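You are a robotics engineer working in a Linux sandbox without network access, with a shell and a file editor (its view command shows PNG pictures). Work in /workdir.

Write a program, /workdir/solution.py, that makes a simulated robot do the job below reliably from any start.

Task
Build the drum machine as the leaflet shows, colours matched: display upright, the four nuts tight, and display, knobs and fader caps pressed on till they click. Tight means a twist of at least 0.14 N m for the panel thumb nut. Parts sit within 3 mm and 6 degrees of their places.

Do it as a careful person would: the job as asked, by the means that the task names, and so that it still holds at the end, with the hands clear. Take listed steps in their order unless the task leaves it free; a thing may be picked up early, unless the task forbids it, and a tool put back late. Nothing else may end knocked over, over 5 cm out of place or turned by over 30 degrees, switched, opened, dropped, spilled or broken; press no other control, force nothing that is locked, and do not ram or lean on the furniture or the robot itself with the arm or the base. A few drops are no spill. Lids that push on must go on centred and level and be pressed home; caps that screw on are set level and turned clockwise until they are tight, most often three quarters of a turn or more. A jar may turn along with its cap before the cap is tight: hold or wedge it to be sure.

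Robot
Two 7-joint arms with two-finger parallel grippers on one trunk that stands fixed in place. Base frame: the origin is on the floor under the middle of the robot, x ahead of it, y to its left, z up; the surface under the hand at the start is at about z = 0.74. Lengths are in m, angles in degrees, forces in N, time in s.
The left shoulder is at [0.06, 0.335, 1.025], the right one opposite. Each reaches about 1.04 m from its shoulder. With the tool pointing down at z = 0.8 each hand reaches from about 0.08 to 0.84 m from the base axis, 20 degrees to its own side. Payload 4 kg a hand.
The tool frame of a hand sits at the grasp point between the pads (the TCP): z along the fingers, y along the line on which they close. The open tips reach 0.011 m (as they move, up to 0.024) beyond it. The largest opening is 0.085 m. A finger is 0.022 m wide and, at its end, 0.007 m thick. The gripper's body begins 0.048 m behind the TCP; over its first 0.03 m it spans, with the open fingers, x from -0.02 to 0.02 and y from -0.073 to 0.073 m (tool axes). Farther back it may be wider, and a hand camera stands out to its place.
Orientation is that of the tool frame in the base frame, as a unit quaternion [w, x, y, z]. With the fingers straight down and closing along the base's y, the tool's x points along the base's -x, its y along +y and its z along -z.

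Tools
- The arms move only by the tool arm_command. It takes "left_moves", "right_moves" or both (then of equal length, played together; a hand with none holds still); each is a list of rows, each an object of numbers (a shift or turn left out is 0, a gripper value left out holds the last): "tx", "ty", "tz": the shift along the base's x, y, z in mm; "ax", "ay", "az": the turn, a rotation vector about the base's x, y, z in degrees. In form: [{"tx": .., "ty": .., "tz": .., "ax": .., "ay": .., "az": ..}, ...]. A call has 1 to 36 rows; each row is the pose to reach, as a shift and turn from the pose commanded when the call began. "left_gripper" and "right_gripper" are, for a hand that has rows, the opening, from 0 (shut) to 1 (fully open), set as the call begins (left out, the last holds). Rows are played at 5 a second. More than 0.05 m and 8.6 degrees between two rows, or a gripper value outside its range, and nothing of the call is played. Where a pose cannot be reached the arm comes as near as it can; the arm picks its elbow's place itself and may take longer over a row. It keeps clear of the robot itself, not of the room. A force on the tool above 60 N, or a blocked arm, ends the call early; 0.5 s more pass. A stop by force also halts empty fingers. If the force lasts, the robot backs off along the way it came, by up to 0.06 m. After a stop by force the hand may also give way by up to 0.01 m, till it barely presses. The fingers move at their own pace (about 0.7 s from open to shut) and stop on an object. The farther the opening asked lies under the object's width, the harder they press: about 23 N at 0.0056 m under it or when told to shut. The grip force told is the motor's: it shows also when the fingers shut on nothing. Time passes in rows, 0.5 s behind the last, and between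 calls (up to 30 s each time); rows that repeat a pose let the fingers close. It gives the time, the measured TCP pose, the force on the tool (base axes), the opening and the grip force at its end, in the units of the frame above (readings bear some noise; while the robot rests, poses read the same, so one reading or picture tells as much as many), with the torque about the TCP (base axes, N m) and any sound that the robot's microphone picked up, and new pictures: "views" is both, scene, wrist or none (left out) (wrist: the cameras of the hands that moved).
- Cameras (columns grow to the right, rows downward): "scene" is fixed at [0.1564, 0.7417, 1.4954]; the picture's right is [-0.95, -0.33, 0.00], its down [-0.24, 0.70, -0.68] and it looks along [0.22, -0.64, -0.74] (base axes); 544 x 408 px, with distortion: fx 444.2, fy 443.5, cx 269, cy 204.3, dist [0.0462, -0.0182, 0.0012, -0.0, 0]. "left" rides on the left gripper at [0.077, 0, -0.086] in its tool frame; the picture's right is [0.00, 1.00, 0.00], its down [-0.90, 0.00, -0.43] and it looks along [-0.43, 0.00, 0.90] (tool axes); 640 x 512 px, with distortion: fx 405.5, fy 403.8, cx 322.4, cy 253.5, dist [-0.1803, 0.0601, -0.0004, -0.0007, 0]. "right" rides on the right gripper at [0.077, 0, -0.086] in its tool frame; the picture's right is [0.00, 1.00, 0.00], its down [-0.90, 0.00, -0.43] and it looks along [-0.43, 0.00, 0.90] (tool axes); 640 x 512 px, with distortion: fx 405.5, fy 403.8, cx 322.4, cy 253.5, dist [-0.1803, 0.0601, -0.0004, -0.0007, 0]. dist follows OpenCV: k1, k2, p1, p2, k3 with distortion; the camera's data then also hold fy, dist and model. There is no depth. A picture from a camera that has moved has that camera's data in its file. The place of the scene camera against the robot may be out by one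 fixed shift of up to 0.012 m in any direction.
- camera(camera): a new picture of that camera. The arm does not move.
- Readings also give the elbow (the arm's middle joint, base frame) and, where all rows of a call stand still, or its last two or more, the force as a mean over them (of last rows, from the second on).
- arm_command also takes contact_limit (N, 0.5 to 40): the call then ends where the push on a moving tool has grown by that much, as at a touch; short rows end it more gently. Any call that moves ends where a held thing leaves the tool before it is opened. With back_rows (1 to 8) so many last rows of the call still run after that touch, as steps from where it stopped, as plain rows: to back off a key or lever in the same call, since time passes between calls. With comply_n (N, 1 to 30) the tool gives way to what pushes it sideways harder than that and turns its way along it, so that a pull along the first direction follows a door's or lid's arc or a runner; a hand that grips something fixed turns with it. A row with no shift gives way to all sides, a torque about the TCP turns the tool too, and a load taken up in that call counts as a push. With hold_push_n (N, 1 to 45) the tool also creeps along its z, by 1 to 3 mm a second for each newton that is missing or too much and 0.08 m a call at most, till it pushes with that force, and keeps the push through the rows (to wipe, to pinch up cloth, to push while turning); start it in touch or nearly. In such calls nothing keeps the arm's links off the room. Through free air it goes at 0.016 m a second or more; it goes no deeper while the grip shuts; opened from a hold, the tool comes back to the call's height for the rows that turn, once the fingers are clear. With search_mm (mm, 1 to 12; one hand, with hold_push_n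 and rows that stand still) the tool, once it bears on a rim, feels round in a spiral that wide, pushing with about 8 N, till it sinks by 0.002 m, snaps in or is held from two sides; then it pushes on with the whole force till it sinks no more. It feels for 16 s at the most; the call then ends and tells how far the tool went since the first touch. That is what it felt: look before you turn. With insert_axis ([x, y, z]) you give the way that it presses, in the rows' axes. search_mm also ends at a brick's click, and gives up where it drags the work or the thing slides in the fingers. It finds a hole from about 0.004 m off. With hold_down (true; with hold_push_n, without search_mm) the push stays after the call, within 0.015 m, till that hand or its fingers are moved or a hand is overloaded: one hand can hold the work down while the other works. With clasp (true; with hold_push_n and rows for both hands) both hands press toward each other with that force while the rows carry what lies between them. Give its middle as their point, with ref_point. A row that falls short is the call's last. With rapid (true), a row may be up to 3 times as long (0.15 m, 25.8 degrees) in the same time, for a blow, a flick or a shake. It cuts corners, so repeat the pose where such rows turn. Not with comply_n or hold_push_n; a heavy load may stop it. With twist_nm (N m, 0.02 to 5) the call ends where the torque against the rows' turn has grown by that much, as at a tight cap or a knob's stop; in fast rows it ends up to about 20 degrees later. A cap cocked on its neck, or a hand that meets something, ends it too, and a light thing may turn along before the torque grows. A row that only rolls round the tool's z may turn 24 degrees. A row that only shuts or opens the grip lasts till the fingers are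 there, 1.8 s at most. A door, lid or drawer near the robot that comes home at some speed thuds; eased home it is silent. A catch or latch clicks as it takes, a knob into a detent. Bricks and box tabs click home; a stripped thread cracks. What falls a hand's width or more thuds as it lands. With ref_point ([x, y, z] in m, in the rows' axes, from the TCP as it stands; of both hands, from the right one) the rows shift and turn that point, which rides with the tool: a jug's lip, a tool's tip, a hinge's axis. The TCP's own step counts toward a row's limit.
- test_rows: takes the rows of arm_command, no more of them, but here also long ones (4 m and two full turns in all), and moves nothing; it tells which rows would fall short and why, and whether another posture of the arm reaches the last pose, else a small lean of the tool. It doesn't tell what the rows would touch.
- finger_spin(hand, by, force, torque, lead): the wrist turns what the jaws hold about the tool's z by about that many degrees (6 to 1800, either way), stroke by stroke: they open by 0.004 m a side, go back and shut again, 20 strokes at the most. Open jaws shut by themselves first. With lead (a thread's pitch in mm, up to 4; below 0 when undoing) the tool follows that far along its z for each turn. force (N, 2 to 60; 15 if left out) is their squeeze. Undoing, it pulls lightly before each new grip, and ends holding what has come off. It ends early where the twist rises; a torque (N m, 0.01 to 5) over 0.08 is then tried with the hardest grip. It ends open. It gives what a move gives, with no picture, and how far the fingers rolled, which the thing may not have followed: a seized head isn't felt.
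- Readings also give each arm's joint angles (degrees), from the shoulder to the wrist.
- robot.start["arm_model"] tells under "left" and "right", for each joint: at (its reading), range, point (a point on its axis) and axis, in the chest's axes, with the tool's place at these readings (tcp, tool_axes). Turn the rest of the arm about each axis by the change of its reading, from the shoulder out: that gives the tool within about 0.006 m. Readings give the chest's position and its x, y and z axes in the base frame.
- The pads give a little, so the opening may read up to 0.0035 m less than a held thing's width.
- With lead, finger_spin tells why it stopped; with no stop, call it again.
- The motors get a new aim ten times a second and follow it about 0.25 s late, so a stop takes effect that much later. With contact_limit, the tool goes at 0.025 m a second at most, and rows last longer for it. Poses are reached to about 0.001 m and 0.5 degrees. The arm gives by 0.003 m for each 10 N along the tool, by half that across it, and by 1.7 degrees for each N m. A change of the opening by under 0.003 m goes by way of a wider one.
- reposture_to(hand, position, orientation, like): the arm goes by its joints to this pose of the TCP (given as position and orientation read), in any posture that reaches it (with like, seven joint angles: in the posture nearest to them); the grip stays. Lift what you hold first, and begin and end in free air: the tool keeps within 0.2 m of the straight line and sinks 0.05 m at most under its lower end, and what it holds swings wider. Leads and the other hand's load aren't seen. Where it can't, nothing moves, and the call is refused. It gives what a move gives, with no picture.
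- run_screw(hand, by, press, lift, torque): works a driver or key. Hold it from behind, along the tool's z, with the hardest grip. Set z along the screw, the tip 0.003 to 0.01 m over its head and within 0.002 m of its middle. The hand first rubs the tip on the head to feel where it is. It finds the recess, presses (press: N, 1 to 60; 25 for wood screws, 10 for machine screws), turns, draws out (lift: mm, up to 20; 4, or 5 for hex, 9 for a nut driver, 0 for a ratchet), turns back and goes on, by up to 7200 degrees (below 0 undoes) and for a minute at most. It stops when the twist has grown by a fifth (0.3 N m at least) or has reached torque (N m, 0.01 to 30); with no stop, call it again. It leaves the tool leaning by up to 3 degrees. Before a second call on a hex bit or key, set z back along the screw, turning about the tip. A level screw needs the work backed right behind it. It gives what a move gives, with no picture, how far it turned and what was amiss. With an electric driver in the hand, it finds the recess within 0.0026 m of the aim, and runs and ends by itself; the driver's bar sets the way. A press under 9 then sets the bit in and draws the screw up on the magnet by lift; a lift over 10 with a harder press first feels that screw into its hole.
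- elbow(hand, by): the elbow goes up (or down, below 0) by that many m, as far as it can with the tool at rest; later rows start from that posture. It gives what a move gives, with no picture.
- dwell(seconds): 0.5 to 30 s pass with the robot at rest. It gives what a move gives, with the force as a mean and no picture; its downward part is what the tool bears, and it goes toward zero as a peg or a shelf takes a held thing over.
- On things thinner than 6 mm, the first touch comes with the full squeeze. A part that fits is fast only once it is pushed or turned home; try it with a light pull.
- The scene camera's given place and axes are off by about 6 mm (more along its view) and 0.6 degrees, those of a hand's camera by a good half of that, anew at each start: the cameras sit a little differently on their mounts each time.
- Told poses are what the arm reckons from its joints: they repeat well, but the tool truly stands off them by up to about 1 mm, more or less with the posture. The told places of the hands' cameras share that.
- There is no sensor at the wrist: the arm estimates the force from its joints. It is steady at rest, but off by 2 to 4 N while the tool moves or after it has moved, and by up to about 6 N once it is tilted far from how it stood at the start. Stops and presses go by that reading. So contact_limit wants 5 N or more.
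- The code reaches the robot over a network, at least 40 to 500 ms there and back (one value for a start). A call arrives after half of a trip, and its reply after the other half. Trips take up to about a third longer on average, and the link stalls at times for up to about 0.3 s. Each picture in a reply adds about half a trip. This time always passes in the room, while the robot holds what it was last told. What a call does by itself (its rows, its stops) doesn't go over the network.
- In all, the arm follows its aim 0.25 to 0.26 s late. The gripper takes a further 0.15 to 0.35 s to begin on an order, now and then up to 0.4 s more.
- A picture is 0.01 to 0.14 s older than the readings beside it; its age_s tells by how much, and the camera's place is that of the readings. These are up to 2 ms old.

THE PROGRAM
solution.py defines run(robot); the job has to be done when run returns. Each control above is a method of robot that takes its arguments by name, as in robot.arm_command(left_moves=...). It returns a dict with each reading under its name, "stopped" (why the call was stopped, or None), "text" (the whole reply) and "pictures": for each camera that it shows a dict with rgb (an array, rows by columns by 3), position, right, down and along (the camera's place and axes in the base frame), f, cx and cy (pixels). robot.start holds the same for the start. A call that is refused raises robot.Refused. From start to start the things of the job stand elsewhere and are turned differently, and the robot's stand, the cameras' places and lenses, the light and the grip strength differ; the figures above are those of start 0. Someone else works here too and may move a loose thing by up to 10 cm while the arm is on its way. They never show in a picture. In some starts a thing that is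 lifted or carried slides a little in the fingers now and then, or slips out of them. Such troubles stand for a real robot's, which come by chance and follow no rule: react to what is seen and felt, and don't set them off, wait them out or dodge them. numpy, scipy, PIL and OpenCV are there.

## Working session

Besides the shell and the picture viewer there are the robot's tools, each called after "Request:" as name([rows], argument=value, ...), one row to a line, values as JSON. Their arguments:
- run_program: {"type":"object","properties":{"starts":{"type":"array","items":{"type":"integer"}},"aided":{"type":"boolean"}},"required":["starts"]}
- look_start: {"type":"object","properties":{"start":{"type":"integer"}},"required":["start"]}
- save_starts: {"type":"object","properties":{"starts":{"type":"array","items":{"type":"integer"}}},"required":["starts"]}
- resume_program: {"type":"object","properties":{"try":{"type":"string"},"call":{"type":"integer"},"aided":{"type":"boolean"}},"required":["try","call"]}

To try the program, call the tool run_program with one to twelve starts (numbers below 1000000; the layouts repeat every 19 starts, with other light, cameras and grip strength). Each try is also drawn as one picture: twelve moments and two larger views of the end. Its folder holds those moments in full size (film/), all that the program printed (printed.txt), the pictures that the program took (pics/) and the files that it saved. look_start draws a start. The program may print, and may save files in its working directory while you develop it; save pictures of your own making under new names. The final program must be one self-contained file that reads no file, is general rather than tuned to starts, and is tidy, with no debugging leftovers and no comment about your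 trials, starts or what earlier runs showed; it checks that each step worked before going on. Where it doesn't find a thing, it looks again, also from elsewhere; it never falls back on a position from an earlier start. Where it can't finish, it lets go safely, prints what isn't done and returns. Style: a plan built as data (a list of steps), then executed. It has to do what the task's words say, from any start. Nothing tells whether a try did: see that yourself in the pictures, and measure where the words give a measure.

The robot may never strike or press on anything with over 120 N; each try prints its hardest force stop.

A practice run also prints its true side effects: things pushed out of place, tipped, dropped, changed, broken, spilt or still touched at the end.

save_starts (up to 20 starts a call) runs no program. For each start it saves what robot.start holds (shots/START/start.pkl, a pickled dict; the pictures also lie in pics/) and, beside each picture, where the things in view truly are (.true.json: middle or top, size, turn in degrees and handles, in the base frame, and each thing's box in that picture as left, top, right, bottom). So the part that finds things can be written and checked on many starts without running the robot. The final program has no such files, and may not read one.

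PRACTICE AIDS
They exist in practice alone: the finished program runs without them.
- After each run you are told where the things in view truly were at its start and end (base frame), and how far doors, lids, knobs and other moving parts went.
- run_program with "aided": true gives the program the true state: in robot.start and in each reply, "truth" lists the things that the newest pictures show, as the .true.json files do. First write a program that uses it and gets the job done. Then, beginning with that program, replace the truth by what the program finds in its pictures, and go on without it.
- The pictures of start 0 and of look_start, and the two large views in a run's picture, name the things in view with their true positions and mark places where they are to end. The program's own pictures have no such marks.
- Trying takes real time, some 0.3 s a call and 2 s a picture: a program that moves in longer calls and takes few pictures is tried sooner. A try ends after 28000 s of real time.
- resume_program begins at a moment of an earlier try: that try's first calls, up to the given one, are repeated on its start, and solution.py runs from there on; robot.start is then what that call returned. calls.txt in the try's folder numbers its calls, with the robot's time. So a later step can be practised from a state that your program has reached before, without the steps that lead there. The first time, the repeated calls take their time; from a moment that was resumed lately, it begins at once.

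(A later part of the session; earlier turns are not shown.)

```bash
cd /workdir && sed -n 1780,2265p solution.py
```

```text
        for _, hold in sorted((pair for pair in rated if pair[0] < np.inf), key=lambda pair: pair[0]):
            takes = self.takes(pose, hold)
            for spot in self.spots if takes else ():
                moves = []
                for (arm, grip, take, laid), yaw in itertools.product(takes, range(0, 360, 30)):
                    goal = frame(turn(Z, yaw), spot) @ laid
                    moves.append(Move(self.thing, arm, grip, take, self.visit(arm, goal @ grip.pose, grip, STANDOFF), goal, False))
                if any(move.give for move in moves):
                    yield sorted((move for move in moves if move.give), key=lambda move: move.cost)

    def landed(self, move):
        """The part's pose once it has been let go over the mat."""
        return shift(z=self.rig.bench.mat.pose[2, 3] - carry(move.goal, self.kind.shape.corners)[:, 2].min()) @ move.goal

    def righting(self, pose, seat):
        """A move that stands the part upright, at a spot from which it can go right into the seat; or None."""
        choices = itertools.islice(self.detours(pose, slanted_holds(self.kind, 1)), 12)
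        return next((moves[0] for moves in choices if self.direct(self.landed(moves[0]), seat)), None)

    def tipping(self, pose, seat):
        """A move that lays the part on its side, turned so that it is easy to stand upright from there; or None."""
        for moves in itertools.islice(self.detours(pose, slanted_holds(self.kind, 0)), 8):
            pairs = [(move, self.righting(self.landed(move), seat)) for move in moves]
            if any(second for _, second in pairs):
                return min((pair for pair in pairs if pair[1]), key=lambda pair: pair[0].cost + 2 * pair[1].cost)[0]
        return None

    def removal(self):
        """A move that takes the part to a free spot, as nearly as it lies as may be; or None."""
        pose = self.thing.pose
        ways = [slanted_holds(self.kind, upward) for upward in sorted((1, 0, -1), key=lambda upward: abs(upward - pose[2, 2]))]
        return next((moves[0] for holds in [*ways, rough_holds(self.kind, pose)] for moves in self.detours(pose, holds)), None)

    def refuge(self, move):
        """Where to set down the thing that is in the hand: on a free spot, or else where it came from."""
        goals, laid = [], np.eye(4)
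        if not move.seating:
            goals, laid = [move.goal], shift(*-carry(move.goal, self.kind.middle)[:2], -self.rig.bench.mat.pose[2, 3]) @ move.goal
        if self.kind in SMALL_KINDS:
            goals += [frame(turn(Z, yaw), spot) @ laid for spot in self.spots for yaw in range(0, 360, 30)]
        return next((goal for goal in goals if self.visit(move.arm, goal @ move.grip.pose, move.grip, STANDOFF)), self.thing.pose)

    def can_seat(self, seat):
        """Whether there is room at the seat for a hand with the thing."""
        return self.direct(seat @ shift(z=self.kind.rest), seat) is not None

    def next_move(self, seat):
        """The first move of the way to the seat with the fewest stops, or None."""
        pose = self.thing.pose
        move = self.direct(pose, seat)
        if move is None and self.kind in SMALL_KINDS and self.can_seat(seat):
            return self.righting(pose, seat) or self.tipping(pose, seat) or self.removal()
        return move


# ---------------------------------------------------------------- handling one thing

JAMMED = 0.0017     # a hand that stops this far from where it was sent has met something


class Hands:
    """Takes things up and lays them down, and knows what is in the jaws."""

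    def __init__(self, rig):
        self.rig, self.bench = rig, rig.bench
        self.held = None

    def doubt(self, thing):
        """Gives up what is known of how this thing lies, so that it is looked at again."""
        if thing.kind not in SMALL_KINDS:
            self.rig.measure(thing, self.rig.arms_for(thing.place))
        elif not thing.fitted:
            thing.kind, thing.pose = None, shift(*thing.place)

    def confirm(self, thing, view, held=()):
        """Brings a thing's pose up to date with a close picture; it is a setback if that shows it elsewhere."""
        if thing in self.bench.assembly:
            thing = self.bench.deck
        kind = thing.kind
        if kind in SMALL_KINDS:
            pose, score = track([view], kind.shape, thing.pose, CLOSE_FIT, FLAT, self.bench.near(thing), shift(*thing.place))
            if kind.turns is None and tilt(pose) < 7:
                pose = frame(thing.pose[:3, :3], pose[:3, 3])
            found = score > 0.3 and alike(kind, pose, thing.pose, 0.004, 12)
            thing.pose = pose if found else thing.pose
        else:
            found = self.bench.follow(thing, [view], 0.005 if thing is self.bench.deck else 0.012, held)
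        if not found:
            self.empty()
            self.doubt(thing)
            raise Setback(f"the {kind.name} is not where it was")

    def sight(self, move):
        """Takes the open hand before the thing and looks just where it is; gives the tool's pose for the grip."""
        thing = move.thing
        self.confirm(thing, self.rig.look_from(move.arm, thing.pose @ move.grip.pose @ shift(z=-STANDOFF), move.take.opening))
        return thing.pose @ move.grip.pose

    def grasp(self, move):
        """Shuts the jaws on the thing; gives the tool's pose."""
        arm, tool = move.arm, self.sight(move)
        arm.feel(tool @ shift(z=0.005 - STANDOFF), tool)
        self.held = move
        if gap(arm.pose, tool)[0] < JAMMED * (1 if move.seating else 2.2) and not arm.go(width=0) and move.holds_at(arm.width):
            return tool
        self.rig.shunned.append(tool)
        self.empty()
        raise Setback("the grip did not take")

    def pick_up(self, move):
        """Grips the thing and lifts it a little; lets it down again if it holds fast."""
        self.grasp(move)
        arm, start, move.lifted = move.arm, move.arm.aim, True
        stop = arm.go(shift(z=0.015) @ start, stride=0.008)
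        if stop or (arm.force[2] < -6 and arm.pose[2, 3] - start[2, 3] < 0.0125):
            arm.feel(start)
            move.lifted = False
            self.empty()
            raise Setback("what the hand took holds fast")

    def let_go(self, opening):
        """Opens the jaws, draws the hand back, and gives its picture."""
        arm, self.held = self.held.arm, None
        arm.go(width=opening)
        away = arm.aim @ shift(z=-STANDOFF)
        arm.go(blend(arm.aim, away, 0.15), blend(arm.aim, away, 0.4), away, away, away, look=True)
        return arm.view()

    def lay_down(self, pose, opening):
        move = self.held
        tool = pose @ move.grip.pose
        self.rig.travel(move.arm, shift(z=HOVER) @ tool)
        move.arm.feel(tool, stride=0.004)
        move.thing.pose = pose
        self.let_go(opening)
        self.doubt(move.thing)

    def shift_aside(self, move):
        self.pick_up(move)
        self.lay_down(move.goal, move.give.opening)

    def empty(self):
        """Lets go of what is held, or sets it down; looks for it if it has slipped out."""
        move = self.held
        if move is None:
            return
        arm, thing = move.arm, move.thing
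        if not move.lifted:
            self.let_go(move.take.opening)
            return self.doubt(thing)
        arm.go(width=0)
        if arm.width > 0.004:
            return self.lay_down(Planner(self.rig, thing).refuge(move), move.take.opening)
        self.held, fallen = None, level(arm.pose @ inverse(move.grip.pose))
        arm.go(shift(z=0.06) @ arm.aim)
        if thing.kind in SMALL_KINDS:
            self.bench.parts.remove(thing)
            self.rig.search_near(fallen[:3, 3])
        else:
            thing.pose = frame(fallen[:3, :3], np.r_[fallen[:2, 3], self.bench.rests[thing.kind].pose[2, 3]])
            self.doubt(thing)

    def clear(self, zone, near, but=None):
        """Looks closely at one patch for which `zone` is true, or else takes one loose part out of it; tells whether it did."""
        parts = [part for part in self.bench.parts if not (part.fitted or part is but or self.rig.is_decoy(part)) and zone(part.place)]
        for part in sorted(parts, key=lambda part: (part.kind is not None, np.linalg.norm(part.place - near))):
            if part.kind is None:
                self.rig.study(part, self.rig.arms_for(part.place))
                return True
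            move = Planner(self.rig, part, zone).removal()
            if move:
                self.shift_aside(move)
                return True
        return False

    def grip_seen(self, view):
        """The tool's pose in the frame of what it holds, as the picture shows it."""
        kind, meant = self.held.thing.kind, view.tool @ inverse(self.held.grip.pose)
        if kind in SMALL_KINDS:
            starts = [shift(z=-slide) @ meant for slide in (0, 0.003, 0.006)]
            fits = [track([view], kind.shape, start, CLOSE_FIT, BETWEEN_JAWS, pivot=frame(view.tool[:3, :3], start[:3, 3])) for start in starts]
            seen, score = max(fits, key=lambda fit: fit[1])
            way, down, across = view.aside(kind, seen, meant), view.aside(kind, shift(z=-MM) @ meant, meant), view.tool[:3, 1]
            slide = MM * (way @ down) / (down @ down)
            pose = shift(*(across * (way @ across) - Z * slide if slide > 0.002 else way)) @ meant
        else:
            pose, score = track([view], kind.shape, meant, WIDE_FIT)
            seen = pose
        if score < 0.3 or gap(pose, meant)[0] > (0.006 if kind in SMALL_KINDS else 0.012) or gap(seen, meant)[1] > 7:
            raise Setback(f"the {kind.name} has slid in the fingers")
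        return inverse(pose) @ view.tool

    def move_at(self, thing):
        """A hand and a grip for working on a thing that is in its place."""
        move = Planner(self.rig, thing).direct(thing.pose, thing.pose) or Planner(self.rig, thing, bold=True).direct(thing.pose, thing.pose)
        if move is None:
            raise Setback(f"the {thing.kind.name} is out of reach")
        return move

    def press(self, thing, arm, force):
        """Presses on the thing from above with the shut fingers; gives how far over its known top they stay."""
        tips = level(thing.pose) @ shift(*np.array(thing.kind.thumb) * MM + Z * tip_reach(0))
        poses = [tips @ frame(turn(Z, spin) @ DOWN) for spin in (90, 270)]
        tool = max(poses, key=lambda pose: arm.posture(pose) is not None)
        self.rig.look_from(arm, shift(z=0.025) @ tool, 0)
        arm.feel(shift(z=thing.kind.rest * (thing.kind in SMALL_KINDS)) @ tool, stride=0.003)
        arm.push(force)
        height = arm.pose[2, 3] - tool[2, 3]
        arm.move(shift(z=STANDOFF) @ arm.aim)
        return height


# ---------------------------------------------------------------- building

@dataclass(eq=False)
class Seat:
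    """Where a part of this kind and colour belongs: at x, y, z (mm) on the case, the board or the panel."""
    kind: Kind
    colour: int
    base: Kind
    at: tuple
    part: Thing = None
    jammed: bool = False    # what sits there has to come off and go on anew

    def pose(self, bench):
        base = bench.large[self.base].pose
        return (base @ bench.front if self.base is CASE else base) @ shift(*np.array(self.at) * MM)


class Builder:
    """The steps of the job. Each raises a Setback unless it has seen, felt or heard that it worked."""

    def __init__(self, robot):
        self.rig = Rig(robot)
        self.bench, self.hands = self.rig.bench, Hands(self.rig)

    def survey(self):
        self.rig.survey()

    def tune_camera(self, hand):
        self.rig.tune_camera(hand)

    def take_stock(self):
        self.rig.take_stock()

    def draw_case_near(self):
        """Pulls the case towards the robot, if that is needed for the hands to reach all over it."""
        case, arms = self.bench.large[CASE], self.rig.arms
        spots = np.array([*POSTS.values(), *SHAFTS.values(), HEADER])
        spots, middles = (at_height(np.r_[points, -points], PANEL_IN_CASE + 63) for points in (spots, np.array([PANEL.tips[:2]])))
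        carriers = [min(arms, key=lambda arm: arm.stretch(downward(self.bench.large[kind].place))) for kind in RAILS]

        def farthest(pose):
            return max([min(arm.stretch(downward(spot)) for arm in arms) for spot in carry(pose, spots)] +
                       [arm.stretch(downward(spot, 0, MOST_LEAN)) for arm in carriers for spot in carry(pose, middles)])

        if farthest(case.pose) < 0.719 or case is not self.bench.deck:
            return
        way = next((way for way in np.arange(0.005, 0.12, 0.001) if farthest(case.pose @ shift(y=-way)) < 0.7165), 0.12)
        goal = case.pose @ shift(y=-way)
        lane = partial(Thing(CASE, goal @ shift(y=-0.012)).spans, margin=0.028)
        for _ in range(20):
            if not self.hands.clear(lane, case.place):
                break
        move = Planner(self.rig, case).direct(case.pose, goal)
        if move is None:
            raise Setback("the case cannot be gripped")
        self.hands.grasp(move)
        move.arm.go(goal @ move.grip.pose, stride=0.003)
        case.pose = level(move.arm.pose @ inverse(move.grip.pose))
        self.hands.let_go(0.015)
        self.rig.measure(case, [move.arm])
        if farthest(case.pose) > 0.719:
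            raise Setback("the case is still too far away")

    def tell_front(self):
        """Notes which of the case's long walls is the lettered one."""
        self.bench.front = frame(turn(Z, 0 if self.rig.lettering(self.bench.large[CASE].pose) else 180))

    def aim_at(self, seat, move, spin):
        """Hovers over the seat, and looks at it and at the held thing; gives the tool's pose with the thing seated."""
        view = self.rig.look_from(move.arm, shift(z=HOVER) @ seat.pose(self.bench) @ spin @ move.grip.pose)
        grip = self.hands.grip_seen(view)
        if seat.kind in SMALL_KINDS:
            self.hands.confirm(self.bench.deck, view, [Thing(seat.kind, view.tool @ inverse(grip))])
        else:
            grip = self.hands.grip_seen(move.arm.look(shift(z=HOVER - 0.002) @ seat.pose(self.bench) @ grip, stride=0.005))
        return seat.pose(self.bench) @ spin @ grip

    def lower(self, seat, move, spin):
        """Lowers the held thing onto its seat, pushing and feeling round if need be; tells whether it went down."""
        arm, rest, snaps = move.arm, seat.kind.rest, move.arm.snaps
        resting = shift(z=rest) @ self.aim_at(seat, move, spin)
        arm.feel(shift(z=HOVER - rest - 0.003) @ resting, shift(z=-0.001) @ resting, stride=0.0035)
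        for options in ({}, {"search_mm": 3}):
            if arm.pose[2, 3] - resting[2, 3] > JAMMED and arm.snaps == snaps:
                arm.push(10, **options)
        return arm.pose[2, 3] - resting[2, 3] < 2.5 * JAMMED or arm.snaps > snaps

    def insert(self, seat, move):
        """Takes the thing to its seat, presses it if it is one that clicks, and lets go; gives the picture after that."""
        arm, thing, kind = move.arm, move.thing, seat.kind
        spin = inverse(seat.pose(self.bench)) @ move.goal
        if kind not in SMALL_KINDS:
            self.rig.measure(self.bench.large[CASE], [arm])
        self.hands.pick_up(move)
        snaps = arm.snaps
        if not any(self.lower(seat, move, spin) for _ in range(2)):
            if kind in SMALL_KINDS:
                self.rig.suspect(carry(seat.pose(self.bench), kind.middle), thing)
            raise Setback(f"the {kind.name} does not go into its place")
        for options in ({}, {"search_mm": 2}):
            if kind.push and arm.snaps == snaps:
                arm.push(kind.push, **options)
        thing.pose, thing.home = seat.pose(self.bench) @ spin, kind.push > 0 and arm.snaps > snaps
        return self.hands.let_go(move.grip.width + (TIGHT_SPARE if kind in SMALL_KINDS else SPARE))

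    def is_on(self, seat, pose):
        """Whether a thing in this pose is on its seat, or on the way down to it."""
        half = seat.kind.rest / 2
        off = inverse(seat.pose(self.bench)) @ pose
        return alike(seat.kind, off, shift(z=half), 0.0035 + half, 5) and np.linalg.norm(off[:2, 3]) < 0.0022

    def looks_seated(self, seat, thing, view):
        """Whether this one picture leaves no doubt that the small part is on its seat."""
        if not self.bench.follow(self.bench.deck, [view], 0.005, [thing]):
            return False
        meant = shift(z=seat.kind.rest) @ seat.pose(self.bench)
        pose, score = track([view], seat.kind.shape, meant, CLOSE_FIT, LEVEL, self.bench.near(thing))
        return score > 0.35 and np.linalg.norm(view.aside(seat.kind, pose, meant)) < 0.0015 and alike(seat.kind, pose, meant, 0.008, 5)

    def accept(self, seat, thing):
        thing.fitted, seat.part = True, thing
        if seat.kind in SMALL_KINDS:
            thing.pose = seat.pose(self.bench)

    def reject(self, seat, reason):
        """Marks the part on this seat as one to take off and put on again."""
        thing, seat.part, seat.jammed = seat.part, None, True
        thing.fitted = False
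        self.hands.doubt(thing)
        raise Setback(f"the {seat.kind.name} {reason}")

    def advance(self, seat):
        """Does the next thing that brings a part nearer to this seat."""
        kind, deck = seat.kind, self.bench.deck
        thing = self.rig.find(kind, seat.colour, seat.pose(self.bench)[:3, 3]) if kind in SMALL_KINDS else self.bench.large[kind]
        place, jammed, seat.jammed = Thing(kind, seat.pose(self.bench)), seat.jammed, False
        if self.is_on(seat, thing.pose) and not jammed:
            return self.accept(seat, thing)
        if self.hands.clear(lambda points: deck.spans(points) & place.spans(points, 0.04), place.place, thing):
            return
        move = Planner(self.rig, thing).next_move(place.pose)
        if move is None and self.hands.clear(partial(thing.spans, margin=0.05), thing.place, thing):
            return
        move = move or Planner(self.rig, thing, bold=True).next_move(place.pose)
        if move is None:
            self.hands.doubt(thing)
            raise Setback(f"there is no way to bring the {kind.name} to its place")
        if not move.seating:
            return self.hands.shift_aside(move)
        view = self.insert(seat, move)
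        if kind not in SMALL_KINDS:
            self.rig.measure(thing, [move.arm])
        elif thing.home or self.looks_seated(seat, thing, view):
            self.accept(seat, thing)
        else:
            self.hands.doubt(thing)
            self.rig.study(thing, [move.arm])

    def fit(self, seat):
        """Fetches the part for this seat and puts it there."""
        for _ in range(12):
            if seat.part is None:
                self.advance(seat)
        if seat.part is None:
            raise Setback(f"the {seat.kind.name} is not in its place yet")

    def bed_down(self, seat):
        """Sees to it that board or panel lies all the way down on its posts."""
        thing, arm = seat.part, self.rig.arms_for(seat.part.place)[0]
        for force in (8, 15, 22, None):
            corners = carry(inverse(seat.pose(self.bench)) @ thing.pose, at_height(oblong(*thing.kind.size[:2] / MM), 0))
            if corners[:, 2].max() < 0.002:
                thing.pose = level(thing.pose)
                return
            if force:
                self.hands.press(thing, arm, force)
                thing.fitted, seat.part = False, None
                self.rig.measure(thing, [arm])
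                self.accept(seat, thing)
        self.reject(seat, "does not go down")

    def click_home(self, seat):
        """Presses a part that has not clicked yet till it does, or is felt to be all the way down."""
        thing = seat.part
        for force in (22, 30):
            if not thing.home:
                move = self.hands.move_at(thing)
                self.hands.sight(move)
                snaps = move.arm.snaps
                height = self.hands.press(thing, move.arm, force)
                thing.home = move.arm.snaps > snaps or (force == 30 and height < JAMMED)
        if not thing.home:
            self.reject(seat, "does not click")

    def tighten(self, seat):
        """Runs a nut down in long strokes, and screws it on from there till the twist rises."""
        nut, thread, move = seat.part, 360 * THREAD_TURNS, self.hands.move_at(seat.part)
        arm, tool, stroke = move.arm, self.hands.grasp(move), 360
        while stroke > 180 and nut.turned + 2 * ROLL_END < thread - 90:
            stroke = arm.stroke(move.take.opening)
            nut.turned += stroke
        while not nut.home and nut.turned < 2.2 * thread:
            arm.move(shift(z=tool[2, 3] - arm.aim[2, 3]) @ arm.aim)
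            stroke, resists = arm.spin(450, TIGHT if nut.turned < thread + 450 else BARELY_TIGHT)
            nut.turned += max(stroke, 60)
            nut.home = resists and (nut.turned > thread - 100 or stroke < 60)
        self.hands.let_go(move.take.opening)
        if not nut.home and self.hands.press(nut, arm, 8) > JAMMED:
            self.reject(seat, "does not take the thread")

    def withdraw(self):
        """Sets down what is still held, and takes both hands clear."""
        for action in [self.rig.lift_bars, self.hands.empty, self.hands.empty] + [partial(self.rig.park, arm) for arm in self.rig.arms]:
            try:
                action()
            except Setback as setback:
                print(f"While withdrawing: {setback}")


# ---------------------------------------------------------------- the plan

TRIES = 10


class Step:
    """What is done in one go, and begun anew after a setback. Each action is called with the builder."""

    def __init__(self, title, *actions):
        self.title, self.actions = title, actions


def mounting(title, seat, before=None, after=None):
    actions = [before, partial(Builder.fit, seat=seat), after and partial(after, seat=seat)]
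    return Step(f"fit the {title}", *filter(None, actions))


def make_plan():
    """The steps of the leaflet, after those that get to know the bench."""
    plan = [Step("survey the bench", Builder.survey)]
    plan += [Step(f"calibrate the {hand} camera", partial(Builder.tune_camera, hand=hand)) for hand in reversed(HANDS)]
    plan += [Step("spot the small parts", Builder.take_stock),
             Step("make the case ready", Builder.draw_case_near, Builder.tell_front),
             mounting("board", Seat(BOARD, GREEN, CASE, (0, 0, BOARD_IN_CASE)), Builder.draw_case_near, Builder.bed_down)]
    plan += [mounting(f"{row} {COLOUR_NAMES[colour]} pad", Seat(PAD, colour, BOARD, (x, y, 0)))
             for row, y in PAD_ROWS.items() for colour, x in PAD_COLUMNS.items()]
    plan += [mounting("display", Seat(DISPLAY, BLACK, BOARD, (*HEADER, 0)), after=Builder.click_home),
             mounting("panel", Seat(PANEL, CREAM, CASE, (0, 0, PANEL_IN_CASE)), after=Builder.bed_down)]
    plan += [mounting(f"{name} nut", Seat(NUT, YELLOW, PANEL, (*at, 0)), after=Builder.tighten) for name, at in POSTS.items()]
    plan += [mounting(f"{COLOUR_NAMES[colour]} knob", Seat(KNOB, colour, PANEL, (*at, 0)), after=Builder.click_home)
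             for colour, at in SHAFTS.items()]
    plan += [mounting(f"{name} fader cap", Seat(CAP, BLACK, PANEL, (*at, 0)), after=Builder.click_home) for name, at in LEVERS.items()]
    return plan


def perform(builder, step):
    """Tries a step till it has worked; tells whether it has."""
    for count in range(TRIES):
        if count % 3 == 0:
            builder.rig.lift_bars()
        try:
            builder.hands.empty()
            for action in step.actions:
                action(builder)
            return True
        except Setback as setback:
            print(f"{step.title}: {setback}")
    return False


def run(robot):
    builder, plan = Builder(robot), make_plan()
    left = list(itertools.dropwhile(partial(perform, builder), plan))
    builder.withdraw()
    print("Not done: " + "; ".join(step.title for step in left) if left else "The drum machine is built.")
```

```bash
cd /workdir && grep -n -i -E "trace|debug|pickle|open\(|imwrite|truth|start [0-9]|run [0-9]|trial" solution.py; md5sum solution.py; cp solution.py dev/final_candidate_1.py
```

```text
6d2f07e7d329baade95e714e38d373c2  solution.py
```

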